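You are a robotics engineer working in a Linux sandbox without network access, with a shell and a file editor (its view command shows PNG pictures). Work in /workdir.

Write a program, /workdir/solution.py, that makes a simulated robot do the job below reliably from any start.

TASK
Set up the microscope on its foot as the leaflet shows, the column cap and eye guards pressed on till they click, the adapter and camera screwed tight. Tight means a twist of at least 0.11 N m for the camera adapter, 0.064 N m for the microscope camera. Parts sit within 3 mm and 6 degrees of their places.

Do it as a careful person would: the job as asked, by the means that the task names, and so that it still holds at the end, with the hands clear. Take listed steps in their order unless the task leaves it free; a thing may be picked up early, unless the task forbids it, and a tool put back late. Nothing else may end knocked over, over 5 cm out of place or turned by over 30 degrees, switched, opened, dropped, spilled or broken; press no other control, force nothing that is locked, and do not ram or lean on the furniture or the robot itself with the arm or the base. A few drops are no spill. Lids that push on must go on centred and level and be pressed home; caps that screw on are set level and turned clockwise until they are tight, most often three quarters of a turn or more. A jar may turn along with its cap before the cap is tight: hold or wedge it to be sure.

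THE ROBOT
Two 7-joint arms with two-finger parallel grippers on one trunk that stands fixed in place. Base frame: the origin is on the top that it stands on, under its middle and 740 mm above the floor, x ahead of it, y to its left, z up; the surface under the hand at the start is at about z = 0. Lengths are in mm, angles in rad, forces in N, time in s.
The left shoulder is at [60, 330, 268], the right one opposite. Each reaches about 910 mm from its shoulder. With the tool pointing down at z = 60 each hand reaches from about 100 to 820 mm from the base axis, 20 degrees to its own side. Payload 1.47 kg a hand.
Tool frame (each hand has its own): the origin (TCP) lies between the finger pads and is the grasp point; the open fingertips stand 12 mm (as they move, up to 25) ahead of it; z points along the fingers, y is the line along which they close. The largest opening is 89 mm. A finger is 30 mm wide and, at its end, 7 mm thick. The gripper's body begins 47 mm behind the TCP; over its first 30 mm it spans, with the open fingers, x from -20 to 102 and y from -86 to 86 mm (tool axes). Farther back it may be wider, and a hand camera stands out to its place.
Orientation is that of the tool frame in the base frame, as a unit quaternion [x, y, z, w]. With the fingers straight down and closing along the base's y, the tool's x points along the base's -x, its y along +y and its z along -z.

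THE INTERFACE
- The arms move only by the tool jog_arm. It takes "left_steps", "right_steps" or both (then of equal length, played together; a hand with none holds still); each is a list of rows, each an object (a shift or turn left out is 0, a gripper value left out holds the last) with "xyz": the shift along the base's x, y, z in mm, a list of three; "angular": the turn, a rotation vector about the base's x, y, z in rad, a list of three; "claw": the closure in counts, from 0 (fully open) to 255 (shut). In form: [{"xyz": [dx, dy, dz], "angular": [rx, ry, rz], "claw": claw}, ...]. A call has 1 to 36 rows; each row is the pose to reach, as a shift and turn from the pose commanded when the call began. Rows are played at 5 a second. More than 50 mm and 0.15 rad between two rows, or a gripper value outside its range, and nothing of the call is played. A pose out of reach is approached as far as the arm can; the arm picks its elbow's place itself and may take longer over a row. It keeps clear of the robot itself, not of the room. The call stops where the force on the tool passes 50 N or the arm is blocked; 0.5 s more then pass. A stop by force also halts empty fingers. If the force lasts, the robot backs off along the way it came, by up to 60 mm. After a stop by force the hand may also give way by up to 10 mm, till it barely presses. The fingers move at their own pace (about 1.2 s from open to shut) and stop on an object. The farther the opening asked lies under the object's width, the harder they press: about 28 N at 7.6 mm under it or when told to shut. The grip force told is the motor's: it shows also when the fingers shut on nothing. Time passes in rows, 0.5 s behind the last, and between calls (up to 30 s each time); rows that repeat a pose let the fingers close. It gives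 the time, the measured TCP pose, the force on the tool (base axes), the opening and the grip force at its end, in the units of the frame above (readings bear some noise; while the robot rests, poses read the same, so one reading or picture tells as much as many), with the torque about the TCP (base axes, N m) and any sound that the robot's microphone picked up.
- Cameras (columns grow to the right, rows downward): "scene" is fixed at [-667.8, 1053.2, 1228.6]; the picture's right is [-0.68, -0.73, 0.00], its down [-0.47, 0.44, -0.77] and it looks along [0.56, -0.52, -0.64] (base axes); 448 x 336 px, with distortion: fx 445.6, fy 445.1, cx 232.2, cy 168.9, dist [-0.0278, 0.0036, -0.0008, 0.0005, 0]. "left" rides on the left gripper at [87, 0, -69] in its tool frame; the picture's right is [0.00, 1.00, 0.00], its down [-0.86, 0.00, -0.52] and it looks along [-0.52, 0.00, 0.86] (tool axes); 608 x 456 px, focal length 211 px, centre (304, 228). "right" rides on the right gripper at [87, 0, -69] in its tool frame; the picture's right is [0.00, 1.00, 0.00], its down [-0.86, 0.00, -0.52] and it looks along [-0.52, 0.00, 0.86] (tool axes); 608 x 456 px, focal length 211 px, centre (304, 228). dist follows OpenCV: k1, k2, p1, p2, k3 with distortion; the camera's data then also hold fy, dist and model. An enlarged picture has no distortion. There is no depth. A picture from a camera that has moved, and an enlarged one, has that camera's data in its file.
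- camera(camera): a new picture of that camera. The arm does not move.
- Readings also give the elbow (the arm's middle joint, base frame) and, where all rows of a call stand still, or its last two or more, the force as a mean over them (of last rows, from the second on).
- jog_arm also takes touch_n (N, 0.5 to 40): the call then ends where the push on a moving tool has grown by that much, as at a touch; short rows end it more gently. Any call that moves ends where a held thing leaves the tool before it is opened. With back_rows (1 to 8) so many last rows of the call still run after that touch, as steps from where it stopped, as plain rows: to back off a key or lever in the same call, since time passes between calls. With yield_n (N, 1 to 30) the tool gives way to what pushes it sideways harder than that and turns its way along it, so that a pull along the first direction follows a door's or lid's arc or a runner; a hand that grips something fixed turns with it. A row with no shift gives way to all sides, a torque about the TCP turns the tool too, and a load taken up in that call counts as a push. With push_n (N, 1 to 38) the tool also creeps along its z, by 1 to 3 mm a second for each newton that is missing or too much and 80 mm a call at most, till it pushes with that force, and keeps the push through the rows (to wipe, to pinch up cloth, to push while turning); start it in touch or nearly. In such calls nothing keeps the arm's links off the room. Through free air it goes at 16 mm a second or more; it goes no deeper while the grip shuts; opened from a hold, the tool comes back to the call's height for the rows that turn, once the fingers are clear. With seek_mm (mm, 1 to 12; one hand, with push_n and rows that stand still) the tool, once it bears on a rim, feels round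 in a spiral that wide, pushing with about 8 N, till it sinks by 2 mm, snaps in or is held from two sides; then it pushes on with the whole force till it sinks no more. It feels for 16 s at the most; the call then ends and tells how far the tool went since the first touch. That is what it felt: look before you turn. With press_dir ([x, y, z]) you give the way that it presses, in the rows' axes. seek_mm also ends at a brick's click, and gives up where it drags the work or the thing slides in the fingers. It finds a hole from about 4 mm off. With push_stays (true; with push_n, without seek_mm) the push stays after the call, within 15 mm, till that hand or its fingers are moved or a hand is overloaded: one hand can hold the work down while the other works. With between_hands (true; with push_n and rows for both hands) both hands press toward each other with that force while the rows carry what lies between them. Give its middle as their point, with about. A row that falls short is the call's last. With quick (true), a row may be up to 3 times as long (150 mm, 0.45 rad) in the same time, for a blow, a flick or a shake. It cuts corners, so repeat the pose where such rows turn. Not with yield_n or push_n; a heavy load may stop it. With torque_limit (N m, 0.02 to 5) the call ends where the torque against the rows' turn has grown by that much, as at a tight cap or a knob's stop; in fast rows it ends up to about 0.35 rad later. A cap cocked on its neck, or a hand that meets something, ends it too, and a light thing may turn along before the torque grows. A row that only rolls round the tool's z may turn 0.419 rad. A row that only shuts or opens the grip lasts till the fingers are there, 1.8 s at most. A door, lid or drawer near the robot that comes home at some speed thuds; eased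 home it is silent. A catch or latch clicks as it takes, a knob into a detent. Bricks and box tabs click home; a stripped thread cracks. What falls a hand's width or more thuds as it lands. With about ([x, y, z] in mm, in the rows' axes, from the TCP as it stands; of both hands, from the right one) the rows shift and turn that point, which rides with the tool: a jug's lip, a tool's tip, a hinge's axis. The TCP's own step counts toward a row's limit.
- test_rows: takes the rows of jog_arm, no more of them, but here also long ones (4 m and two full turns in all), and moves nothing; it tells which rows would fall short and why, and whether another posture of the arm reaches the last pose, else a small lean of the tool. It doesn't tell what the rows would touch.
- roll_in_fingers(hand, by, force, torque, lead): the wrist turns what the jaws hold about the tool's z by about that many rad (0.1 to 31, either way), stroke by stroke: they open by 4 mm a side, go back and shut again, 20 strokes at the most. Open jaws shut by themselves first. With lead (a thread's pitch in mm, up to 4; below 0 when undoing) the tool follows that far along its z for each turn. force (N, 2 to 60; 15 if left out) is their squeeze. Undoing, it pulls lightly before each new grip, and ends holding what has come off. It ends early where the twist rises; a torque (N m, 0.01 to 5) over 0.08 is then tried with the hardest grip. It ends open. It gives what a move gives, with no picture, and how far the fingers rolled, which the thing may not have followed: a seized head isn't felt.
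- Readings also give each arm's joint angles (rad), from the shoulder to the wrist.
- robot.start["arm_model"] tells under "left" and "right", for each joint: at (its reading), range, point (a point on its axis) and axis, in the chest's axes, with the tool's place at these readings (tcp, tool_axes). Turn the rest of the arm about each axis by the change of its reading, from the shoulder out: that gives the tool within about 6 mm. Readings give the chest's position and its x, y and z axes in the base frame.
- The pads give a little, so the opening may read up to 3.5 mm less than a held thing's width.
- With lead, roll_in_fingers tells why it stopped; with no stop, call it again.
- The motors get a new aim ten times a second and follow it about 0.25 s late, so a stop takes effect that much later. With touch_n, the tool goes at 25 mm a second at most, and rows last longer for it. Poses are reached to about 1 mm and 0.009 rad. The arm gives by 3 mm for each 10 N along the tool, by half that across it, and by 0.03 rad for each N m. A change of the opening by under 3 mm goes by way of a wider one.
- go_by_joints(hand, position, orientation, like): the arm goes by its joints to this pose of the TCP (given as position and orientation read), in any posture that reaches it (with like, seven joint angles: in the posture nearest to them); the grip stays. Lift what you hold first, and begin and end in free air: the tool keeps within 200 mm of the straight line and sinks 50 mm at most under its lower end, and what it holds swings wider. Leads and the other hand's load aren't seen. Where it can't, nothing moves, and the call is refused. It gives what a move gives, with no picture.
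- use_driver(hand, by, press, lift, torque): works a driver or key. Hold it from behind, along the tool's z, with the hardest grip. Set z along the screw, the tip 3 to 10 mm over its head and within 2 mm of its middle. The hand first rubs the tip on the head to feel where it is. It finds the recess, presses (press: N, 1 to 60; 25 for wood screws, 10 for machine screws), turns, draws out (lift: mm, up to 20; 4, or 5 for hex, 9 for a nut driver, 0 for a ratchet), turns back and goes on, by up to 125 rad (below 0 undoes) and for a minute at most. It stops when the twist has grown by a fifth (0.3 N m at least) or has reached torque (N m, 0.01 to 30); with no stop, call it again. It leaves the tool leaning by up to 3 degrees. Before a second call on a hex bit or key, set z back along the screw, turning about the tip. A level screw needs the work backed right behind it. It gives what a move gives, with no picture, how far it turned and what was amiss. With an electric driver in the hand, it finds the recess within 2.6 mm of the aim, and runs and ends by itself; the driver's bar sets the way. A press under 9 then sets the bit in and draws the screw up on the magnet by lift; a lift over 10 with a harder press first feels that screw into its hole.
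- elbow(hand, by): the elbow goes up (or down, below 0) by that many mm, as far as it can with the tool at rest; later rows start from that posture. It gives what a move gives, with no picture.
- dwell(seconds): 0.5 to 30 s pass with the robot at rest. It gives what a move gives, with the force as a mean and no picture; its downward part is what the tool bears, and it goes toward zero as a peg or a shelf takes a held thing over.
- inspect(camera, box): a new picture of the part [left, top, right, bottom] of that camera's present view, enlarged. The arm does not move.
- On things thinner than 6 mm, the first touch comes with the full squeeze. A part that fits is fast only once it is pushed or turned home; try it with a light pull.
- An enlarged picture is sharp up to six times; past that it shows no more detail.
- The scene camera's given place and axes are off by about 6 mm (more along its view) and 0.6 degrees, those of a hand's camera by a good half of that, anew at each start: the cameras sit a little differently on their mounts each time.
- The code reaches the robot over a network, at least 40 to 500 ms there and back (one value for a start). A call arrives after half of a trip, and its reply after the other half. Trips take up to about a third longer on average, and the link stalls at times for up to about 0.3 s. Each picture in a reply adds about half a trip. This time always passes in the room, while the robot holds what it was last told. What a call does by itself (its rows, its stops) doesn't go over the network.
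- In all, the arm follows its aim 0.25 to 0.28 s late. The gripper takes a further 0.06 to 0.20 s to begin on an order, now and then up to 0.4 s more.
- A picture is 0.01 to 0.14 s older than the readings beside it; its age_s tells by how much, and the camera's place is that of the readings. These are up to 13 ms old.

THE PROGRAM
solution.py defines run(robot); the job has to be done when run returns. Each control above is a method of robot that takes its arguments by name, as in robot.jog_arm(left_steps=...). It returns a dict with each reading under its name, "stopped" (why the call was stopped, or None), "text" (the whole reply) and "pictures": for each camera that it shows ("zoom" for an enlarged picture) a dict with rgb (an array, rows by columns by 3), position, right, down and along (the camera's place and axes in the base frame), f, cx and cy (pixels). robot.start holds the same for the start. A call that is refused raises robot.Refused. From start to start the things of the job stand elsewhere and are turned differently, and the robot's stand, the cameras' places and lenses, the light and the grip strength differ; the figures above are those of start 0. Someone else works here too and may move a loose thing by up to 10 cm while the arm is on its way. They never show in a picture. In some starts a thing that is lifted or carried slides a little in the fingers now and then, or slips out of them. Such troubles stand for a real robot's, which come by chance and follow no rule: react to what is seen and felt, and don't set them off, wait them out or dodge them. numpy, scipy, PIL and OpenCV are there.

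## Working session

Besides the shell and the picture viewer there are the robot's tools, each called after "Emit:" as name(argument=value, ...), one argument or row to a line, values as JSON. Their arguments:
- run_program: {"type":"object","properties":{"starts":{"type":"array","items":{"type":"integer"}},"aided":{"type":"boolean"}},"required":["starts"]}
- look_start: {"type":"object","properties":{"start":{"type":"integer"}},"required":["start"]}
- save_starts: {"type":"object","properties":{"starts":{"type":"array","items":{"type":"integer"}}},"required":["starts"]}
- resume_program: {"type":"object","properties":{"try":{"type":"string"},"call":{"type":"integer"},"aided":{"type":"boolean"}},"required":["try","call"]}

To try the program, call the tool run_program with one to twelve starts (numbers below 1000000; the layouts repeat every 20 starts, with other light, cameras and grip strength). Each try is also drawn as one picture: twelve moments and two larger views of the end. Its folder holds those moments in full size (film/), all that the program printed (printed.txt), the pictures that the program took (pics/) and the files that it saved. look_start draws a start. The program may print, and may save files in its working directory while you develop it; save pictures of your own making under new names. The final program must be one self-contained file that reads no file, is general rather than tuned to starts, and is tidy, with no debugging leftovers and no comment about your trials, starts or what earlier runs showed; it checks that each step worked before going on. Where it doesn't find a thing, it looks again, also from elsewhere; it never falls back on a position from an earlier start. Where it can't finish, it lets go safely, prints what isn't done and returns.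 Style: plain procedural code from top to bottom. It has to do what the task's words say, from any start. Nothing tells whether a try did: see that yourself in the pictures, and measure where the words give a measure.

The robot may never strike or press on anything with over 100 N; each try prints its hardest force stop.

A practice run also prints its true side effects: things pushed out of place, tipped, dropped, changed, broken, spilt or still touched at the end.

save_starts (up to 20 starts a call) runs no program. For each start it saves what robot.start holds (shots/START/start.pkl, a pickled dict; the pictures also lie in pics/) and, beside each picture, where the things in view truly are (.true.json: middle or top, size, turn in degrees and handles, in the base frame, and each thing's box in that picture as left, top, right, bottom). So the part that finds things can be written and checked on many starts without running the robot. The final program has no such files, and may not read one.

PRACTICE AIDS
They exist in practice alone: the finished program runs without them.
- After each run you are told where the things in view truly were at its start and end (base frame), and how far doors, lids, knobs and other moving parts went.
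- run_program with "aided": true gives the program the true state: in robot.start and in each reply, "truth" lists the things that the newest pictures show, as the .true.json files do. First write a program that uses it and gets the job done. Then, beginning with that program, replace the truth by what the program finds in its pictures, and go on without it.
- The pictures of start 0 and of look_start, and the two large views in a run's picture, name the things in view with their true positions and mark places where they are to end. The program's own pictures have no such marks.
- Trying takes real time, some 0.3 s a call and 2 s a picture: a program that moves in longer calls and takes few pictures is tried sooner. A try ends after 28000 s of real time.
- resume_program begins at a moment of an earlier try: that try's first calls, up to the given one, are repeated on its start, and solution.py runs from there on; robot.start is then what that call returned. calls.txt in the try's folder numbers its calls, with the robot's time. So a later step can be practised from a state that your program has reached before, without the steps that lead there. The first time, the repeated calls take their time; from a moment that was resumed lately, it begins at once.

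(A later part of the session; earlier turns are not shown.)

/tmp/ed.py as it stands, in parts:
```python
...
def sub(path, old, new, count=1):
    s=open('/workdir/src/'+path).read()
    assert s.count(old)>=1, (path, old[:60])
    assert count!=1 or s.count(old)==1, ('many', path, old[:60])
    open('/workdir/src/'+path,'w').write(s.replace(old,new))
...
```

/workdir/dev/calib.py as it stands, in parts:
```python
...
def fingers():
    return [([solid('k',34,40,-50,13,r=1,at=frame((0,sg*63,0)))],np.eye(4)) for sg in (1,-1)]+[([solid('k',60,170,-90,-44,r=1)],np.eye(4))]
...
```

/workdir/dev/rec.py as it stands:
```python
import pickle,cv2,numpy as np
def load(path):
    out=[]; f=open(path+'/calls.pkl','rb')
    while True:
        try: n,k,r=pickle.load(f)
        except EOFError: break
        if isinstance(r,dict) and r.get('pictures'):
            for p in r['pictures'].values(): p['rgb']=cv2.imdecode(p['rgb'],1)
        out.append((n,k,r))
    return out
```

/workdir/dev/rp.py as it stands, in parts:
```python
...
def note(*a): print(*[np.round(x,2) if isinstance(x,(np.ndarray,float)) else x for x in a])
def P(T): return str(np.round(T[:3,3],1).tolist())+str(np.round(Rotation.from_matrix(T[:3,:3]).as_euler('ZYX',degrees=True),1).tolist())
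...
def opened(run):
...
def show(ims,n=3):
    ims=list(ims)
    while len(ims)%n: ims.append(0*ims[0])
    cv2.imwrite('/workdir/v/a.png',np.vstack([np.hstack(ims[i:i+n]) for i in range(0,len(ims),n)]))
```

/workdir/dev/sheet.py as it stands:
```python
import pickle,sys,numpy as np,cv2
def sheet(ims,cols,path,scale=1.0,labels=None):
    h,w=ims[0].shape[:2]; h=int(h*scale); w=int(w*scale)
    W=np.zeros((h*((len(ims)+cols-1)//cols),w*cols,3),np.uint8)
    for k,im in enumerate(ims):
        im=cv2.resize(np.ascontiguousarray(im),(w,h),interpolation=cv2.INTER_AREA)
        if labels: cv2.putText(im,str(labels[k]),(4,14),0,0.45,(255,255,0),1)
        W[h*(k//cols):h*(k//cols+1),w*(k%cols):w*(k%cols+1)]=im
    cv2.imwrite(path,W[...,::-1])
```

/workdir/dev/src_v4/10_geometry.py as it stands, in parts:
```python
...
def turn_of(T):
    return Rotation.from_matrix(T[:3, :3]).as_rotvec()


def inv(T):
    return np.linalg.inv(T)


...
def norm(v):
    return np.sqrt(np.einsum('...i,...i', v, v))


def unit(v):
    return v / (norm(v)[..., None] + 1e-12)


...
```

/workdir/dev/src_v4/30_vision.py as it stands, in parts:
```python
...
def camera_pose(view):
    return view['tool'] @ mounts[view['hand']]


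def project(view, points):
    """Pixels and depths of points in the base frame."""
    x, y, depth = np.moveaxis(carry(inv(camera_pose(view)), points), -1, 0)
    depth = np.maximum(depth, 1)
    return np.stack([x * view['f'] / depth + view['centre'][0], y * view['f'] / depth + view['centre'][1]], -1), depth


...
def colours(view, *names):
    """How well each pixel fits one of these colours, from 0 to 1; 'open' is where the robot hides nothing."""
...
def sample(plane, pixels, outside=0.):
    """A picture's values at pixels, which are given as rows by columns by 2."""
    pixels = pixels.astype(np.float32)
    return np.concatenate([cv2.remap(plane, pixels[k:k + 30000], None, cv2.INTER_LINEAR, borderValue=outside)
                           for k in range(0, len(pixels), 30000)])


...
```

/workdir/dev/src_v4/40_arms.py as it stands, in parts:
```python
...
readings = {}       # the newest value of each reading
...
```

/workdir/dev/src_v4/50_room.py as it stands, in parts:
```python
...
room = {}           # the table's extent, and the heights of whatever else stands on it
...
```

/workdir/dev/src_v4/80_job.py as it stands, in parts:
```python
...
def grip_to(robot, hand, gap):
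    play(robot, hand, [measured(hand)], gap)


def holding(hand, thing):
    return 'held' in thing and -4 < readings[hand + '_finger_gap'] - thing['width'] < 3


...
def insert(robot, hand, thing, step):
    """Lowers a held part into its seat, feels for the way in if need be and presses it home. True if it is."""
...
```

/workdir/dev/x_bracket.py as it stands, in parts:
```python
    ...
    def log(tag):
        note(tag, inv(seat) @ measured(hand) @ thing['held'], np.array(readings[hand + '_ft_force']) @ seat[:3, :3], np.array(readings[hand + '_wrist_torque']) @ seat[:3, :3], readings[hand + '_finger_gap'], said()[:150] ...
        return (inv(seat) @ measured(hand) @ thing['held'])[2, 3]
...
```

```bash
cd /workdir; python dev/lg.py 025_start83 'STEP 1 ' 0 50 220; echo; python dev/lg.py 025_start81 'STEP 4 ' 0 70 260; echo;  python dev/lg.py 025_start83 'STEP 15 ' 0 50 200
```

```text
53 STEP 1 clamp 02:37:41 cpu 54 rss 279
53 PLAN clamp 4.14 left [2.5,0,28][0,30,180] (clamp [260,-120,0.0][0,0,0.0]) False
59 seen clamp [169,370,0][52,0,0.0] 0.77 (0.12 0.06)
62 gripped [0.03,08,-0.16] 54.0 21.8 [-0.5,0.3,0.9]
67 held clamp [-1.3,-0.1,-9.0][-0.2,14,-0.1] 0.71
68 set down clamp [269,-120,39][0.2,-12,-0.2] 38.32 stopped in row 2 (left hand): TOUCH
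68 LOST [269,-120,39][0.2,-12,-0.2] 54.0 stopped in row 2 (left hand): TOUCH
72 recognise clamp (([268,-120,0][-0.9,0,0.0] 1.6
77 confirm [267,-120,-0.1][-0.9,0,0.0] 0.76 1.68
77 PLAN clamp 0.89 right [0,0,26][180,0,180] None False
86 seen clamp [268,-120,-0.1][179,0,0] 0.73 (0.56 0.09)
89 gripped [-0.2,0.25,-0.67] 53.8 21.9 [-0.3,-0.3,-0.2]
93 held clamp [0.1,-0.5,0.3][0,-0.2,0.0] 0.82
93 measured foot [-0.1,-0.1,0.4][0.2,-0.1,0.0] 0.84
97 aligned [-0.2,0.43,5.5] [-0.11,-0.1,-1.9] [0.01,0,0.03] 53.8 
98 touch [-0.76,0.06,0.1] [0.19,-0.21,0.6] [01,02,04] 53.8 stopped in row 6 (right hand): TOUCH
98 RELEASE [281,193,18][-87,0,0] 53.8 stopped in row 6 (right hand): TOUCH
101 measured foot [0.5,-0.1,-1.5][-0.3,-0.1,-0.2] 0.82
101 seated clamp [-1.3,0.4,0.8][0,0.8,0.1] 0.8
19 lines

119 STEP 4 lamp 02:42:44 cpu 93 rss 282
119 PLAN lamp 4.05 left [4.9,0,38][180,-30,180] None False
125 seen lamp [133,448,0.0][11,0,0] 0.87 (1.79 0.24)
128 gripped [0.09,05,0.12] 31.4 20.7 [-0.9,-0.4,0.0]
136 held lamp [0.1,0,-0.4][0.1,0.5,0] 0.82
136 measured foot [0.4,0.4,0.7][-0.1,0.1,0] 0.38
139 travel left [132,140,72][14,-29,-179] False None [109,-99,43] [3.06,2.05,-1.68,2.96,1.9,1.66,-0.65]
141 REFUSED go_by_joints it found no way there; nothing moved
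142 untangled left [241,38,399][-49,-29,179] [3.04,1.18,-2.59,2.36,0.81,1.41,-0.55]
145 travel left [132,140,72][14,-29,-179] False None [0.15,-0.93,185] [3.06,2.05,-2.4,2.63,0.71,1.95,0.48]
151 held lamp [0,0,0][-0.2,-0.1,0.0] 0.86
152 set down lamp [242,267,3.7][-104,-0.2,-0.1] 3.71  | stopped in row 10 (left hand): TOUCH
162 measured foot [0.4,0.8,0.3][-0.1,-0.1,-0.4] 0.84
162 PLAN lamp 3.06 left [-3.3,0,36][180,15,180] None False
166 UNREACHABLE left [242,270,36][75,15,180] left hand would fall short: row 21 (row 21: the arm would meet the robot's body; short by 47.0 mm and 0.0 rad; another posture of the arm reaches the last pose)
172 UNREACHABLE left [242,270,36][75,15,180] left hand would fall short: row 22,23 (row 22: the arm would meet the robot's body; short by 5.0 mm and 0.0 rad; another posture of the arm reaches the last pose)
172 PLAN lamp 4.13 left [-3.3,0,36][0,-15,180] None False
176 UNREACHABLE left [242,270,36][-105,-15,-180] left hand would fall short: row 22 (row 22: the arm would meet the robot's body; short by 10.0 mm and 0.0 rad; another posture of the arm reaches the last pose)
176 PLAN lamp 4.33 right [0,18,30][90,30,180] (lamp [345,225,0.0][-135,0,0.0]) False
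182 seen lamp [241,259,0][-101,0,0.0] 0.29 (7.95 3.7)
184 recognise lamp (([259,260,19][79,-0.4,-101] 1.2
185 recognise lamp (([350,142,38][-102,0.3,101] 1.05
197 confirm [242,266,1.9][-106,8.6,-0.1] 0.77 1.56
197 PLAN lamp 4.32 right [0,18,30][90,30,180] (lamp [345,225,0.0][-135,0,0.0]) False
208 seen lamp [242,266,1.9][-106,8.6,-0.1] 0.84 (0.05 0.06)
209 MISSED lamp stopped in row 8 (right hand): TOUCH
211 PLAN lamp 5.03 left [5.3,0,29][0,15,180] (lamp [332,220,0.0][0,0,0.0]) False
214 untangled right [239,-620,399][-89,0.2,-179] [-0.98,-0.43,03,1.96,01,1.61,0.56]
223 seen lamp [242,266,1.9][-107,8.6,-0.1] 0.82 (0.51 0.41)
226 gripped [-0.3,0.06,0.07] 31.4 21.0 [-0.2,0.4,0.6]
232 held lamp [-0.1,-0.1,-0.9][0,0,0] 0.9
233 set down lamp [331,221,0.9][0.1,0,0.0] 0.95  | stopped in row 13 (left hand): TOUCH
235 PLAN lamp 1.01 right [2.0,0,33][0,0,180] None False
244 seen lamp [330,222,0][-0.4,0,0] 0.82 (3.42 0.36)
247 gripped [-0.16,-0.26,0.68] 31.5 20.7 [-0.3,-0.6,-0.2]
253 held lamp [0.3,-0.1,-0.1][0,-0.3,-0.1] 0.8
253 measured foot [0,-0.3,-0.8][-0.3,-0.4,0.3] 0.83
254 aligned [0.27,0.12,16] [0.47,-0.45,-0.49] [01,01,0.01] 31.5 
255 touch [-0.22,-0.19,0.39] [0.55,-1.14,-0.19] [0.02,03,03] 31.5  | stopped in row 9 (right hand): TOUCH
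255 RELEASE [344,-14,18][82,0.3,0.1] 31.5  | stopped in row 9 (right hand): TOUCH
258 measured foot [-0.4,-0.1,-0.6][0,-0.6,0.1] 0.9
258 seated lamp [-0.3,-0.2,0.5][0,-0.5,-0.1] 0.8
42 lines

473 STEP 15 adapter 02:56:55 cpu 189 rss 279
473 PLAN adapter 2.62 left [0,-2.2,29][-90,15,180] (adapter [380,-100,0.0][-45,0,0.0]) False
475 UNREACHABLE left [171,-219,29][4.4,15,-180] left hand would fall short: row 13,14,15,16 (row 13: the arm would meet the other arm; short by 56.0 mm and 0.0 rad; another posture of the arm reaches 
478 UNREACHABLE left [171,-219,29][4.4,15,-180] left hand would fall short: row 21,22,23 (row 21: the arm would meet the other arm; short by 45.0 mm and 0.0 rad; another posture of the arm reaches the
478 PLAN adapter 3.14 right [0,-2.2,29][-90,15,180] (adapter [380,-100,0.0][75,0,0.0]) False
483 seen adapter [168,-220,0][133,0,0] 0.74 (1.1 5.93)
486 gripped [0.08,-0.45,0.52] 31.6 22.2 [-0.1,-0.3,0.1]
490 held adapter [2.2,-0.6,-1.5][0.3,-1.7,-0.1] 0.9
491 set down adapter [384,-100,29][74,0,-0.4] 29.18 stopped in row 4 (right hand): TOUCH
491 LOST [384,-100,29][74,0,-0.4] 0.0 stopped in row 4 (right hand): TOUCH
496 recognise adapter (([362,-96,15][86,-78,90] 1.26
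502 confirm [362,-96,15][87,-78,90] 0.44 1.08
508 recognise adapter (([561,-191,15][-3.9,-78,90] 1.17
509 recognise adapter (([391,-97,15][-92,-78,90] 1.49
515 confirm [391,-97,15][-91,-78,90] 0.74 1.45
515 PLAN adapter 4.26 left [12,2.4,4.0][-168,-90,180] None (32 32 [0,0,48][-45,0,180] [428,12,317][67,-41,20])
522 seen adapter [392,-98,15][-91,-78,90] 0.68 (1.19 0.06)
525 gripped [0.8,-0.84,-0.19] 31.5 21.6 [-1.1,-1.4,0.7]
532 held adapter [2.6,0,-1.2][0.1,-1.6,-0.1] 0.92
540 passed [-0.1,0.2,-0.2][0.1,0.3,-0.3] 32.1 32 [1.0,-2.1,-0.6] 
540 HANDOVER True [-0.1,0.2,-0.2][0.1,0.3,-0.3] 
552 held adapter [0,-0.1,-0.2][0,1.6,0.3] 0.77
553 set down adapter [300,-149,1.1][-45,-0.1,0.1] 1.07 stopped in row 12 (right hand): TOUCH
555 PLAN adapter 0.27 left [0,0,36][-45,0,180] None False
563 seen adapter [299,-148,0.1][-48,0,0] 0.8 (1.58 3.22)
566 gripped [0.46,0.43,-0.15] 32.2 22.0 [-0.2,0.7,0.7]
571 held adapter [0.8,0,-1.4][0,-0.2,0] 0.87
571 measured zoom [0,0,0][0,0,0] 0.0
571 measured head [-0.2,0.7,0.1][0.1,-0.3,0.0] 0.9
573 aligned [-0.13,-0.2,8.5] [0.1,02,-1.2] [0.02,01,04] 32.2 
574 touch [0.61,0.24,3.78] [-0.4,09,0.3] [02,0.01,0.02] 32.2 stopped in row 6 (left hand): TOUCH
575 push [0.27,0.58,1.77] [-0.61,-5.84,8.4] [-0.25,0.07,0.04] 32.2 
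576 push [0.18,0.62,1.77] [-0.78,-4.54,8.58] [-0.23,0.1,01] 32.2 
576 seek [0.18,0.62,1.77] [-0.78,-4.54,8.58] [-0.23,0.1,01] 32.2 
578 turned 142.17 142.17 [302,191,271][84,-0.4,179] [0.05,04,0.02] [-1.6,1.7,5.8] (0.35 -6.28) 
584 turned 178.78 320.95 [302,191,271][85,-0.4,179] [0.04,0,0.02] [-2.0,0.3,5.6] (0.35 -6.28) 
590 turned 178.94 499.89 [301,191,270][86,0,178] [0.01,0.17,0.02] [-1.1,1.2,5.0] (0.35 -6.28) 
596 turned 178.53 678.42 [301,192,270][88,0.2,178] [0.04,0.22,01] [-1.8,1.2,4.2] (0.35 -6.28) 
602 turned 178.53 856.96 [301,192,267][89,0.2,178] [06,0.22,0.05] [-1.1,-0.7,7.5] (0.35 -6.28) 
608 turned 178.61 1035.56 [301,192,266][90,0.6,178] [04,0.26,0.03] [-0.2,1.2,4.1] (0.35 -6.28) 
613 turned 32.35 1067.92 [302,194,264][-122,0.9,-177] [0.06,0.09,01] [0,0.9,0.7] (2.97 -5.58) stopped in row 8 (left hand): the torque grew by the amount asked
618 turned 3.9 1071.81 [300,191,263][53,-0.7,178] [0.03,0.06,04] [-1.1,-0.4,0.8] (5.93 -2.44) stopped in row 3 (left hand): the torque grew by the amount asked
618 RELEASE [302,192,228][98,0.6,-1.8] 31.9 stopped in row 3 (left hand): the torque grew by the amount asked
621 measured zoom [0.4,-1.2,0.1][-1.6,0.1,0.1] 0.88
621 measured head [-0.7,0.4,-0.2][0.8,-0.1,0.1] 0.78
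621 seated adapter [-0.5,0.4,-0.3][0,0.3,-0.1] 0.87
46 lines
```

```bash
cd /workdir; cat dev/lg.py; grep -H "MISSED" runs/02[0125]_*/log.txt | sed 's/runs.//; s/.log.txt//' | cut -c1-220; grep -H "  held " runs/025*/log.txt | sed 's/runs.//; s/.log.txt//' | python -c "
import sys,re
for l in sys.stdin:
    m=re.findall(r'\[([-\d., ]+)\]',l)
    a,b=[eval('['+x+']') for x in m[:2]]
    if max(map(abs,a))>3 or max(map(abs,b))>3 or float(l.split()[-1])<0.6: print(l.strip()[:160])
"
```

```text
"""lg.py run from_pattern [n-th] [max lines] [width]: compact log of one case/step"""
import sys,re
run,pat=sys.argv[1:3]; nth=int(sys.argv[3]) if len(sys.argv)>3 else 1; mx=int(sys.argv[4]) if len(sys.argv)>4 else 45; w=int(sys.argv[5]) if len(sys.argv)>5 else 170
L=open('/workdir/runs/%s/log.txt'%run).read().split('\n')
i=[k for k,l in enumerate(L) if re.search(pat,l)][nth-1]
out=[]; conf=[]
for l in L[i:]:
    if out and re.search(r' (CASE|STEP) ',l): break
    if ' confirm ' in l: conf.append(l); continue
    if conf: out.append(max(conf,key=lambda l:float(l.split()[-1]))); conf=[]
    if re.search(r'travel.*True None| elbow ',l): continue
    if ' recognise ' in l:
        l=re.sub(r'\) \(.*','',l)
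        if float(l.rstrip(')').split()[-1])<1: continue
    out.append(l)
for l in out[:mx]:
    l=re.sub(r' t\d+ +',' ',l,count=1); l=re.sub(r'(-?\d+)\.(\d)\d?(?=[,\]])',lambda m:m.group(0) if abs(int(m.group(1)))<10 else m.group(1),l); l=l.replace(', ',',').replace('-0.0','0').replace('0.0,','0,')
    l=l.replace('the force on the tool changed by as much as was asked','TOUCH'); l=re.sub(r'; the commanded pose.*','',l); l=re.sub(r'head pan,tilt: \[.*?\]','',l)
    print(l[:w])
print(len(out),'lines')
021_start52:182 t509 MISSED lamp None [0.16, 0.64, 30.25] 6.4
021_start53:350 t800 MISSED eyepiece None [1.69, -0.23, 29.54] 0.0
021_start53:505 t1180 MISSED guard None [0.54, 0.5, 0.02] 0.1
021_start59:351 t855 MISSED cap None [2.35, -2.34, 4.58] 9.0
021_start60:63 t170 MISSED clamp stopped in row 17 (left hand): the force on the tool changed by as much as was asked; the commanded pose now lies on the row's line, as far along as the tool got [-0.35, -0.38, 7.63] 67.9
025_start73:151 t379 MISSED lamp None [0.86, -1.68, 31.75] 25.2
025_start73:273 t652 MISSED cap None [-0.14, -0.17, -0.01] 0.0
025_start73:584 t1358 MISSED camera None [-0.15, -6.47, 7.83] 60.1
025_start79:63 t168 MISSED clamp stopped in row 4 (left hand): the held thing left the tool; the commanded pose is now the measured one [0.89, -0.0, 29.22] 0.0
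025_start79:218 t466 MISSED cap None [0.75, -0.32, -0.42] 0.1
025_start81:209 t541 MISSED lamp stopped in row 8 (right hand): the force on the tool changed by as much as was asked; the commanded pose now lies on the row's line, as far along as the tool got [-0.11, 0.39, 55.08] 39.2
025_start81:426 t1002 MISSED eyepiece None [0.06, -0.23, -0.42] 0.0
025_start73:354 t834   held zoom [-1.0, 0.1, -0.0][0.3, 2.2, 0.2] 0.58
025_start75:428 t900   held camera [2.4, -0.1, 0.4][-0.1, -3.6, 0.0] 0.84
025_start76:351 t776   held guard [1.3, -0.0, -4.8][-0.6, -0.6, -0.1] 0.83
025_start77:181 t357   held bracket [0.1, 0.1, -0.4][-0.2, -0.6, 0.6] 0.58
025_start77:246 t504   held zoom [-0.1, 0.3, -0.2][-0.4, 0.6, 0.4] 0.58
025_start78:125 t295   held lamp [-5.5, 0.4, 12.9][-0.1, 8.2, 0.3] 0.85
025_start79:156 t335   held column [-0.1, 0.7, 3.4][0.0, 0.3, -0.0] 0.8
025_start79:180 t388   held sleeve [1.1, 0.1, 4.8][-0.2, -1.5, 0.0] 0.83
025_start79:199 t428   held bracket [0.2, 0.0, 11.4][-0.0, -0.2, 0.8] 0.71
025_start83:67 t187   held clamp [-1.3, -0.1, -9.0][-0.2, 14.0, -0.1] 0.71
025_start83:306 t678   held eyepiece [1.1, -0.2, 11.0][0.2, -2.1, -0.2] 0.88
025_start83:445 t1030   held guard [0.8, -0.1, -4.6][0.1, -1.7, -0.2] 0.86
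```

```bash
cd /workdir/dev; python - <<'E'
from rp import *
C,L,view=opened('025_start83')
for i in range(62,71):
    n,k,r=C[i]
    print(i,n,{a:(len(b) if isinstance(b,list) else b) for a,b in k.items()}, r.get('left_position'), r.get('left_ft_force'), r.get('left_wrist_torque'), r.get('left_joint angles'), ' | '.join(l for l in r['text'].split('\n') if not l.startswith(('left','right','chest')))[:200])
print(C[68][1]['left_steps'][:4])
v=view(67); print([l for l in L if l.startswith('67 ')])
show([np.uint8(v['image'][...,::-1]), np.uint8(view(71)['image'][...,::-1])],2)
E
```

```text
62 jog_arm {'left_steps': 1} [170.6, 372.1, 28.2] [-0.5, 0.3, 0.9] [0.0, 0.02, -0.01] [-0.532, -0.319, -0.091, 3.049, 0.154, 0.916, 0.183] time: 176.5
63 jog_arm {'left_steps': 4} [171.4, 371.8, 58.1] [1.4, -0.1, -6.4] [0.08, -0.16, -0.04] [-0.548, -0.485, -0.084, 3.039, 0.126, 1.084, 0.218] time: 178.2
64 jog_arm {'left_steps': 20} [335.2, 10.3, 134.8] [-0.5, 0.7, -2.2] [-0.05, 0.03, 0.01] [0.147, 0.26, 0.546, 2.058, 0.283, 1.223, 0.731] time: 183.3
65 jog_arm {'left_steps': 7} [262.7, -120.3, 62.1] [-0.2, 0.1, -1.3] [0.02, -0.01, 0.01] [0.438, 0.613, 0.613, 1.861, 0.108, 1.052, 0.937] time: 185.6
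66 jog_arm {'left_steps': 1} [262.2, -119.8, 61.7] [-0.1, -0.1, -0.5] [0.03, 0.01, 0.0] [0.438, 0.611, 0.613, 1.864, 0.108, 1.052, 0.937] time: 186.7
67 inspect {'camera': 'left', 'box': 4} None None None None 3.08 times; it has an f, cx and cy of its own
68 jog_arm {'left_steps': 13, 'touch_n': 4} [262.2, -120.2, 59.1] [0.2, 0.1, -1.1] [0.01, 0.04, -0.02] [0.431, 0.634, 0.613, 1.847, 0.122, 1.068, 0.923] time: 188.9 | stopped in row 2 (left hand): the force on the tool changed by as much as was asked; the commanded pose now lies on the row's line, as far along as the tool got
69 jog_arm {'left_steps': 1} [262.2, -120.6, 60.3] [0.8, 0.3, 0.6] [0.0, 0.01, 0.0] [0.431, 0.632, 0.613, 1.847, 0.122, 1.07, 0.923] time: 190.6
70 jog_arm {'left_steps': 5} [261.8, -120.6, 115.4] [0.1, -0.7, 0.8] [0.02, -0.02, 0.02] [0.405, 0.531, 0.644, 1.819, 0.164, 1.187, 0.939] time: 192.5
[{'xyz': [-1.6757994170180837, -0.10839022396578457, -6.973785571689952], 'angular': [0.00059534764830643, 0.08264584524597778, -0.0003328098615901194]}, {'xyz': [-3.351598834036224, -0.21678044793155493, -13.94757114337991], 'angular': [0.0011906952966128594, 0.16529169049195552, -0.0006656197231802398]}, {'xyz': [-5.027398251054308, -0.3251706718973395, -20.921356715069862], 'angular': [0.0017860429449192894, 0.24793753573793317, -0.0009984295847703588]}, {'xyz': [-5.027398251054365, -0.3251706718973253, -23.32135671506989], 'angular': [0.0017860429449192894, 0.24793753573793315, -0.0009984295847703594]}]
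['67 t187   held clamp [-1.3, -0.1, -9.0][-0.2, 14.0, -0.1] 0.71']
```

View /workdir/v/a.png

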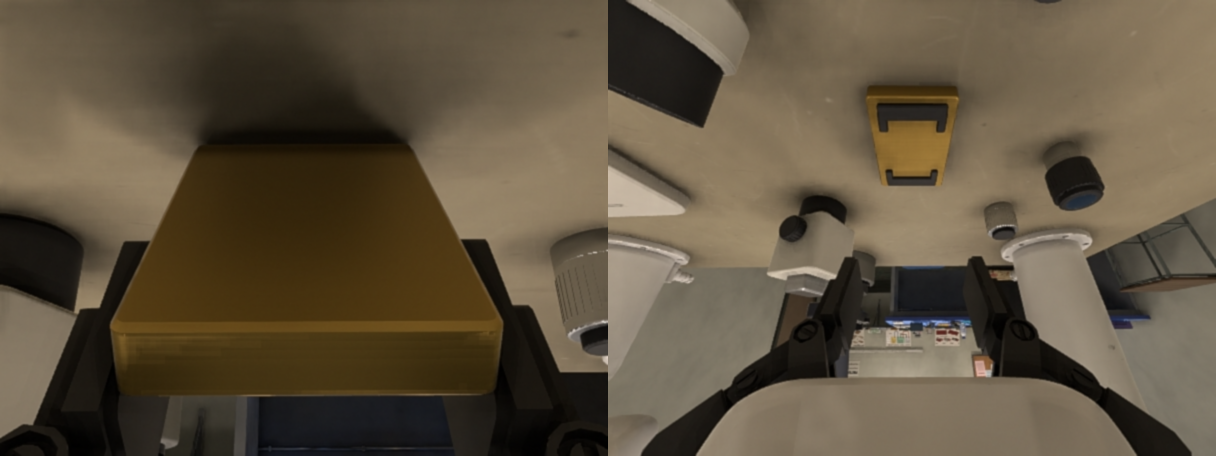

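```bash
cd /workdir/dev; grep -H "travel.*False" ../runs/02[15]*/log.txt | sed 's/.*runs.//; s/.log.txt//; s/stopped in row/stop/; s/; the comm[^[]*//' | grep -v "left the tool" | cut -c1-200; python - <<'E'
from rp import *
C,L,view=opened('025_start78')
ims=[]
print(room['table'])
for i in range(256,len(C)):
    if C[i][0]=='inspect':
        v=view(i); p,d=project(v,np.array([[73.,-4,15]]))
        if 0<p[0,0]<608 and 0<p[0,1]<456 and d[0]<420:
            o=sample(colours(v,'open'),p[None])[0,0]
            print(i,v['hand'],P(v['tool']),p.round(),d.round(),v['f'],o)
            if o>0.5 and len(ims)<6:
                im=np.uint8(v['image'][...,::-1]).copy(); cv2.circle(im,tuple(p[0].astype(int)),30,(0,0,255)); cv2.putText(im,str(i),(5,20),0,0.7,(0,255,255)); ims.append(im)
show(ims)
E
```

```text
021_start53:482 t1128 travel left [582.9, 145.4, 63.7][60.0, 15.2, 179.7] False None [-5.15, 3.57, -6.0] [0.18, 0.53, 0.08, 1.84, 0.28, 0.87, 1.11]
021_start54:186 t513 travel left [90.0, 447.3, 215.0][-60.0, 0.0, 180.0] False None [0.2, -0.92, 12.2] [-0.03, -1.8, -0.46, 2.82, -0.52, 2.09, -1.24]
021_start54:190 t526 travel left [90.0, 447.3, 215.0][-60.0, 0.0, 180.0] False None [-0.3, 1.28, 23.7] [-0.34, -1.63, -0.4, 2.81, -0.43, 1.94, -1.53]
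021_start58:434 t1052 travel left [155.5, -152.4, 154.8][71.1, 0.0, -180.0] False None [-0.72, -1.29, 103.21] [0.88, 0.07, 0.52, 1.89, -0.04, 1.2, 2.65]
021_start58:444 t1081 travel left [359.2, 10.7, 221.4][-1.6, 0.4, -179.0] False None [-202.94, -165.71, 11.22] [0.58, 0.11, 0.83, 1.94, -0.09, 1.13, 2.69]
025_start78:255 t546 travel left [282.9, -21.8, 293.9][-51.7, -24.3, -153.0] False None [-3.91, -2.39, 7.07] [0.74, -0.44, 0.48, 2.37, -0.47, 0.97, 0.64]
025_start81:139 t347 travel left [132.2, 140.6, 72.8][14.9, -29.6, -179.9] False None [109.75, -99.83, 43.76] [3.06, 2.05, -1.68, 2.96, 1.9, 1.66, -0.65]
025_start81:145 t362 travel left [132.2, 140.6, 72.8][14.9, -29.6, -179.9] False None [0.15, -0.93, 185.86] [3.06, 2.05, -2.4, 2.63, 0.71, 1.95, 0.48]
[ -45  740 -645  995]
273 right [289.2, -35.0, 215.1][29.7, -0.0, -179.9] [[226. 275.]] [365.] 211.4 0.15294118
287 right [349.8, -66.8, 214.8][90.0, -0.0, 179.8] [[ 61. 123.]] [241.] 211.4 1.0
301 right [119.8, -46.3, 215.8][180.0, 0.4, -179.9] [[340. 138.]] [251.] 211.4 1.0
302 right [119.8, -46.3, 215.8][180.0, 0.3, -179.9] [[ 78. 202.]] [251.] 1107.0 1.0
303 right [119.8, -46.3, 215.8][180.0, 0.3, -179.9] [[ 92. 379.]] [251.] 843.6 1.0
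315 right [360.0, -278.4, 214.7][-120.2, -0.3, 180.0] [[556. 238.]] [324.] 211.4 1.0
336 left [89.2, 184.5, 214.3][60.1, -0.1, -179.9] [[349. 277.]] [365.] 211.4 1.0
338 left [89.2, 184.5, 214.3][60.2, -0.0, -179.9] [[418. 246.]] [365.] 1145.1 1.0
339 left [89.2, 184.5, 214.3][60.2, -0.0, -179.9] [[280. 257.]] [365.] 1142.4 1.0
351 left [240.4, -295.6, 214.6][-0.1, -0.1, -179.9] [[134. 275.]] [363.] 211.4 1.0
555 right [120.0, -47.0, 214.3][-179.9, 0.2, -180.0] [[341. 138.]] [250.] 211.4 1.0
556 right [120.0, -47.0, 214.3][-179.9, 0.2, -180.0] [[ 77. 200.]] [250.] 1104.5 1.0
557 right [120.0, -47.0, 214.3][-179.9, 0.2, -180.0] [[282. 191.]] [250.] 1107.3 1.0
558 right [120.0, -47.0, 214.3][-179.9, 0.2, -180.0] [[ 91. 360.]] [250.] 806.9 1.0
592 left [89.8, 184.4, 215.2][59.6, 0.1, -180.0] [[350. 276.]] [365.] 211.4 1.0
594 left [89.8, 184.4, 215.2][59.6, 0.1, -180.0] [[415. 250.]] [365.] 1146.5 1.0
595 left [89.8, 184.4, 215.2][59.6, 0.1, -180.0] [[283. 258.]] [365.] 1144.8 1.0
609 right [221.6, -225.9, 216.3][30.2, -0.3, 180.0] [[106. 190.]] [285.] 211.4 1.0
```

View /workdir/v/a.png

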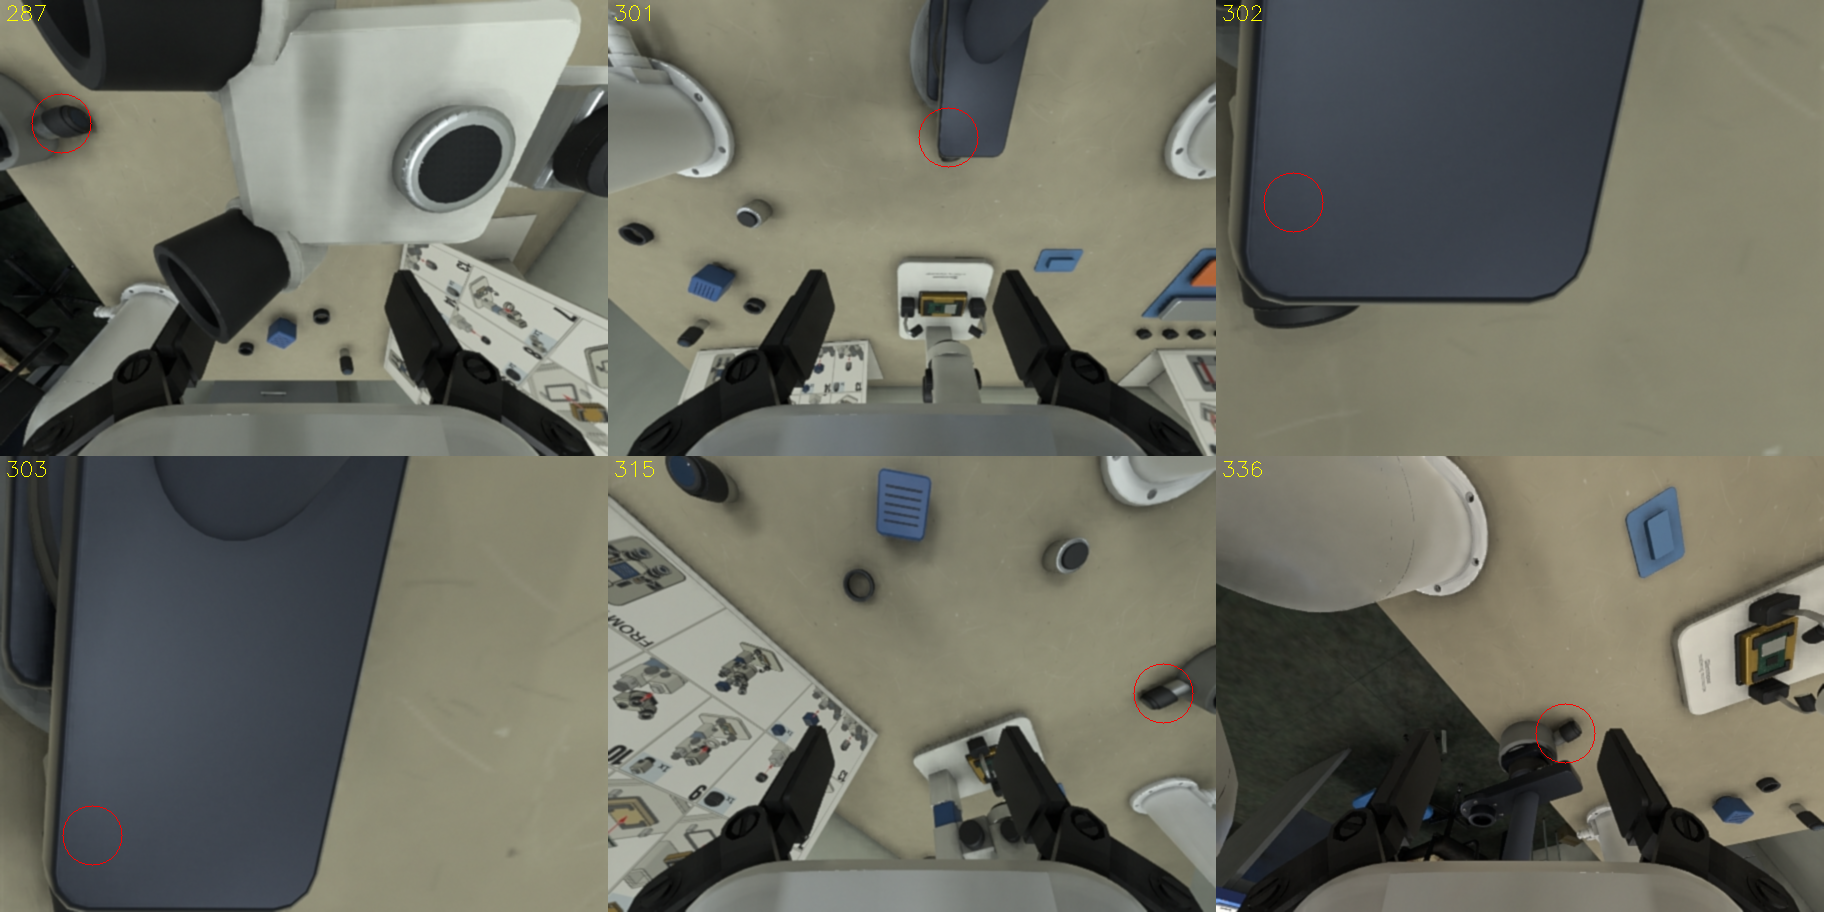

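```bash
cd /workdir/dev; python - <<'E'
from rp import *
import pickle,glob,re
for run in sorted(glob.glob('/workdir/runs/025_*')):
    fs=sorted(glob.glob(run+'/state_*.pkl'),key=lambda f:int(re.findall(r'_(\d+)\.pkl',f)[0]))
    o=[]
    for f in fs:
        s=pickle.load(open(f,'rb')); b=s['built']
        if len(b)>=10:
            y=lambda k:np.degrees(turn_of(inv(b[0]['pose'])@b[k]['pose'])[2])
            o.append('%.1f/%.1f/%s'%(y(7),y(9),'%.1f'%y(10) if len(b)>10 else '-'))
    print(run[-2:],' '.join(o))
C,L,view=opened('025_start78')
def ray(v,px):
    c=camera_pose(v); d=c[:3,:3]@np.append((np.array(px)-v['centre'])/v['f'],1); return c[:3,3],unit(d)
for z in (90,100,110,120,130):
    o=[]
    for i,px in ((301,(333,156)),(301,(393,156)),(336,(362,306)),(336,(366,326))):
        e,d=ray(view(i),px); o.append((e+d*(z-e[2])/d[2]).round()[:2])
    print(z,o)
E
```

```text
72 0.4/-0.2/- 0.4/-0.4/-0.7 0.4/-0.5/-0.8 0.4/-1.0/-0.6 0.4/-1.0/-0.3 0.4/-1.0/-0.3 0.4/-3.2/-3.0
73 -0.0/0.1/- 0.5/0.4/-0.1 0.5/0.2/-0.3 0.5/-0.1/-1.4 0.5/-0.1/-1.3 0.5/-0.1/-0.8 0.5/-1.4/-3.3
74 0.1/-0.4/- 0.1/1.2/-0.4 0.1/-0.4/-0.9 0.1/-0.8/-1.3 0.1/-0.8/-1.0 0.1/-0.8/-1.0 0.1/-0.8/-2.4
75 -1.0/0.3/- -0.3/1.6/1.0 -0.3/0.4/0.2 -0.3/0.6/0.2 -0.3/0.6/0.4 -0.3/0.6/-0.7 -0.3/0.6/-1.5
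76 0.4/2.2/- 0.5/1.9/2.0 0.5/1.9/2.5 0.5/1.9/2.9 0.5/1.9/3.1 0.5/1.9/3.0 0.5/2.1/2.5
77 -1.7/-1.9/- -1.8/-1.0/-1.7 -1.8/-1.9/-1.6 -1.8/-1.6/-1.8 -1.8/-1.6/-2.0 -1.8/-1.6/-2.3 -1.8/-1.6/-3.4
78 -0.3/0.0/- 0.3/-1.8/0.1 0.3/0.8/3.0
79 -0.1/0.7/- -0.1/1.0/1.5 -0.1/0.9/1.5 -0.1/1.8/1.4 -0.1/1.8/1.3 -0.1/1.8/0.6 -0.1/1.8/0.1
80 -0.0/1.0/- -0.1/0.3/0.8 -0.1/1.0/1.0 -0.1/-0.0/0.2 -0.1/-0.0/1.8 -0.1/-0.0/0.9 -0.1/-0.9/-0.5
81 -0.4/-0.4/- -0.4/-0.7/-0.6 -0.4/-0.6/-0.2 -0.4/0.3/-0.3 -0.4/0.3/-0.3 -0.4/0.3/-0.8 -0.4/0.3/-0.7
82 -0.4/-0.4/- -0.5/-0.4/-0.4 -0.5/-0.2/0.4 -0.5/-0.2/-0.4 -0.5/-0.2/0.2 -0.5/-0.2/0.8 -0.5/-1.9/-2.4
83 -0.4/-0.8/- -0.4/0.6/-1.0 -0.4/-0.0/-0.8 -0.4/0.3/-1.1 -0.4/0.3/-0.8 -0.4/0.3/-0.9 -0.4/-1.3/-1.6
90 [array([ 77., -21.]), array([77., 33.]), array([84., 12.]), array([ 73., -32.])]
100 [array([ 74., -22.]), array([74., 28.]), array([86., 25.]), array([ 76., -17.])]
110 [array([ 72., -24.]), array([72., 24.]), array([89., 38.]), array([79., -2.])]
120 [array([ 70., -25.]), array([70., 20.]), array([92., 51.]), array([82., 13.])]
130 [array([ 67., -26.]), array([67., 16.]), array([94., 64.]), array([85., 28.])]
```

```bash
cd /workdir/dev; cat ../runs/019*/log.txt ../runs/02[0125]*/log.txt | grep "  held " | python -c "
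import sys,re
n=0
for l in sys.stdin:
    m=re.findall(r'\[([-\d., ]+)\]',l)
    a,b=[eval('['+x+']') for x in m[:2]]; n+=1
    if max(map(abs,a))>5 or max(map(abs,b))>5 or float(l.split()[-1])<0.56: print(re.sub(r'^\d+ t\d+ +held','',l.strip())[:160])
print(n)
"; cat data.py | head -30; python - <<'E'
from data import *
import glob,pickle
out=[]
for run in sorted(glob.glob('/workdir/runs/02[15]_*')):
    C=load(run); L=open(run+'/log.txt').read().split('\n')
    kind=None
    for l in L:
        w=l.split()
        if len(w)>3 and w[2]=='seen': kind=w[3]
        if len(w)>3 and w[2]=='gripped':
            i=int(w[0]); h='left' if 'left_steps' in C[i][1] else 'right'
            if C[i+1][0]=='jog_arm':
                d=C[i+1][2][h+'_finger_gap']-C[i][2][h+'_finger_gap']; f=C[i+1][2][h+'_ft_force']
                if abs(d)>0.8 or np.linalg.norm(f)>6: print(run[-11:],i,kind,C[i][2][h+'_finger_gap'],round(d,1),f)
E
```

```text
 bracket [-3.7, -0.0, -0.0][-0.2, 13.4, -0.4] 0.81
 bracket [-3.9, -0.2, 0.5][0.2, 14.4, 0.3] 0.79
 bracket [-1.8, -0.3, 0.9][0.2, 8.9, -0.5] 0.78
 bracket [-1.2, 0.2, 0.1][0.2, 8.3, -0.2] 0.74
 guard [-6.0, 0.6, 10.7][-0.1, -5.3, 0.0] 0.49
 guard [11.3, 0.2, -2.3][-0.2, -30.9, 0.3] 0.91
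 clamp [-10.5, -0.1, -5.2][-0.2, 12.6, -0.1] 0.58
 bracket [-4.4, -0.2, 4.8][-0.3, 20.4, -0.7] 0.9
 bracket [2.7, -0.0, 5.2][0.2, -4.6, 0.5] 0.87
 bracket [5.3, 0.1, 1.2][-0.3, -20.2, 0.1] 0.69
 column [7.2, 0.8, 0.6][-0.6, -6.4, 0.5] 0.75
 bracket [0.4, 0.4, 5.9][0.0, -0.9, 0.3] 0.71
 board [-2.1, 0.7, 6.4][-0.1, -1.6, -0.0] 0.9
 column [0.9, 0.2, 5.1][-0.1, -0.4, 0.1] 0.89
 lamp [-2.7, -0.0, 12.0][-0.1, 5.4, -0.5] 0.83
 clamp [0.5, 1.2, -2.3][0.1, -0.2, -0.3] 0.5
 clamp [-0.4, 1.6, -1.1][-0.1, -0.7, -0.0] 0.53
 clamp [-1.4, 1.4, -0.4][-0.5, -1.0, 0.0] 0.54
 board [1.1, 0.2, -1.1][-0.1, -1.9, 0.0] 0.53
 lamp [9.0, 0.7, -1.5][0.3, -15.4, -0.0] 0.41
 lamp [8.5, 0.8, -1.4][0.7, -12.5, 0.1] 0.39
 lamp [-6.3, 0.4, 5.8][-0.6, 13.2, -0.1] 0.46
 lamp [-0.3, 0.2, 0.1][0.1, -1.3, -0.0] 0.41
 lamp [10.2, -1.0, 9.5][-0.6, -21.6, -0.5] 0.48
 lamp [9.5, -1.3, 7.7][-0.6, -18.2, -0.5] 0.58
 lamp [-2.0, -1.0, 6.1][-0.2, 6.8, -0.5] 0.86
 clamp [-8.0, -0.1, -21.5][-0.2, 0.6, -0.5] 0.4
 cap [9.6, -0.3, -1.5][0.1, -23.4, -0.1] 0.92
 lamp [-5.5, 0.4, 12.9][-0.1, 8.2, 0.3] 0.85
 bracket [0.2, 0.0, 11.4][-0.0, -0.2, 0.8] 0.71
 clamp [-1.3, -0.1, -9.0][-0.2, 14.0, -0.1] 0.71
 eyepiece [1.1, -0.2, 11.0][0.2, -2.1, -0.2] 0.88
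545
import sys,glob,pickle; sys.path.insert(0,'/workdir/dev')
from rec import load
from sheet import sheet
for f in sorted(glob.glob('/workdir/src/*.py')): exec(compile(open(f).read(),f,'exec'))
NAMES={'microscope foot':'foot','board clamp':'clamp','practice board':'board','spot lamp':'lamp','microscope column':'column','spacer sleeve':'sleeve','focus bracket':'bracket','column cap':'cap','zoom body':'zoom','prism head':'head','microscope eyepiece':'eyepiece','eye guard':'guard','camera adapter':'adapter','microscope camera':'camera'}
OFF={'lamp':(-7.5,0),'bracket':(0,53.7),'head':(0,4.9)}
def true_things(C):
    d={}
    for n,k,r in C:
        if isinstance(r,dict):
            for t in r.get('truth',[]):
                if t['name'] in NAMES:
                    kind=NAMES[t['name']]; c=t['centre']
                    if not any(kk==kind and np.hypot(cc[0]-c[0],cc[1]-c[1])<5 for kk,cc in d):
                        d[kind,tuple(c)]=frame(c[0],c[1],12 if kind=='board' else 0,t['yaw'])@frame(*OFF.get(kind,(0,0)))
    return [(k[0],T) for k,T in d.items()]
def survey_data(path):
    C=load(path); rd=dict(C[0][2]); pics=[]
    for n,k,r in C[1:]:
        if n in('camera','inspect'):
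            pics.append((k['camera'],list(r['pictures'].values())[0],dict(rd)))
        elif isinstance(r,dict): rd.update(r)
    return C[0][2],pics,true_things(C)
021_start52 181 lamp 31.6 -25.2 [0.5, -0.9, 2.0]
021_start53 349 eyepiece 30.0 -30.0 [-0.3, 0.2, -0.2]
021_start53 505 guard 0.1 44.3 [-0.1, 0.0, 0.1]
021_start59 351 cap 9.0 31.1 [-0.6, -0.3, -0.3]
021_start63 63 clamp 54.2 0.0 [1.5, 1.6, -7.0]
025_start73 150 lamp 31.4 -6.2 [-0.8, 0.5, -0.4]
025_start73 273 cap 0.0 40.1 [0.5, -0.1, -0.1]
025_start76 228 zoom 54.1 0.0 [-0.1, 0.2, -6.7]
025_start78 253 eyepiece 29.6 -2.2 [0.4, 0.1, -0.2]
025_start79 62 clamp 54.0 -54.0 [1.0, -0.1, 0.2]
025_start79 218 cap 0.1 40.1 [0.1, 1.1, 0.5]
025_start81 426 eyepiece 0.0 39.8 [-0.5, 0.2, 0.0]
025_start83 62 clamp 54.0 0.0 [1.4, -0.1, -6.4]
```

```bash
cd /workdir; cat dev/ed.py; python - <<'E'
import sys; sys.path.insert(0,'dev')
from ed import *
sub('80_job', '''    return 'held' in thing and -4 < readings[hand + '_finger_gap'] - thing['width'] < 3
''', '''    """True while the fingers are shut on a part, even if it has slid to where it is thinner."""
    return 'held' in thing and readings[hand + '_finger_gap'] > 3 and readings[hand + '_grasp_force'] > 5


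def shut_on(robot, hand, width):
    """Shuts the fingers. True if they met something of that width."""
    grip_to(robot, hand, 0)
    return -4 < readings[hand + '_finger_gap'] - width < 3
''') if False else None
E
awk '{ if (length($0)>120) n++ } END { print n }' src/*.py; grep -c "note(" src/*.py; python -c "import black" ; python -c "import pycodestyle"; python -c "import yapf"
```

```text
import re,sys
def sub(path, old, new, count=1):
    s=open('/workdir/src/'+path).read()
    assert s.count(old)>=1, (path, old[:60])
    assert count!=1 or s.count(old)==1, ('many', path, old[:60])
    open('/workdir/src/'+path,'w').write(s.replace(old,new))
def func(path, name, new):
    """replace a top-level function (with decorators)"""
    s=open('/workdir/src/'+path).read()
    m=re.search(r'^(@[^\n]*\n)*def '+name+r'\(.*?(?=^\S|\Z)', re.sub(r'(?m)^def '+name+r'\(', lambda x:x.group(0), s), re.S|re.M)
    start=m.start(); d=s.index('def '+name+'(',start)
    n=re.search(r'\n\n+(?=\S)', s[d:]); end=d+n.start()+1 if n else len(s)
    open('/workdir/src/'+path,'w').write(s[:start]+new.strip('\n')+'\n'+s[end:])
42
src/10_geometry.py:0
src/20_parts.py:0
src/30_vision.py:0
src/40_arms.py:0
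src/50_room.py:0
src/60_plan.py:0
src/70_look.py:11
src/80_job.py:10Traceback (most recent call last):
  File "<string>", line 1, in <module>
    import black
ModuleNotFoundError: No module named 'black'
Traceback (most recent call last):
  File "<string>", line 1, in <module>
    import pycodestyle
ModuleNotFoundError: No module named 'pycodestyle'
Traceback (most recent call last):
  File "<string>", line 1, in <module>
    import yapf
ModuleNotFoundError: No module named 'yapf'
```

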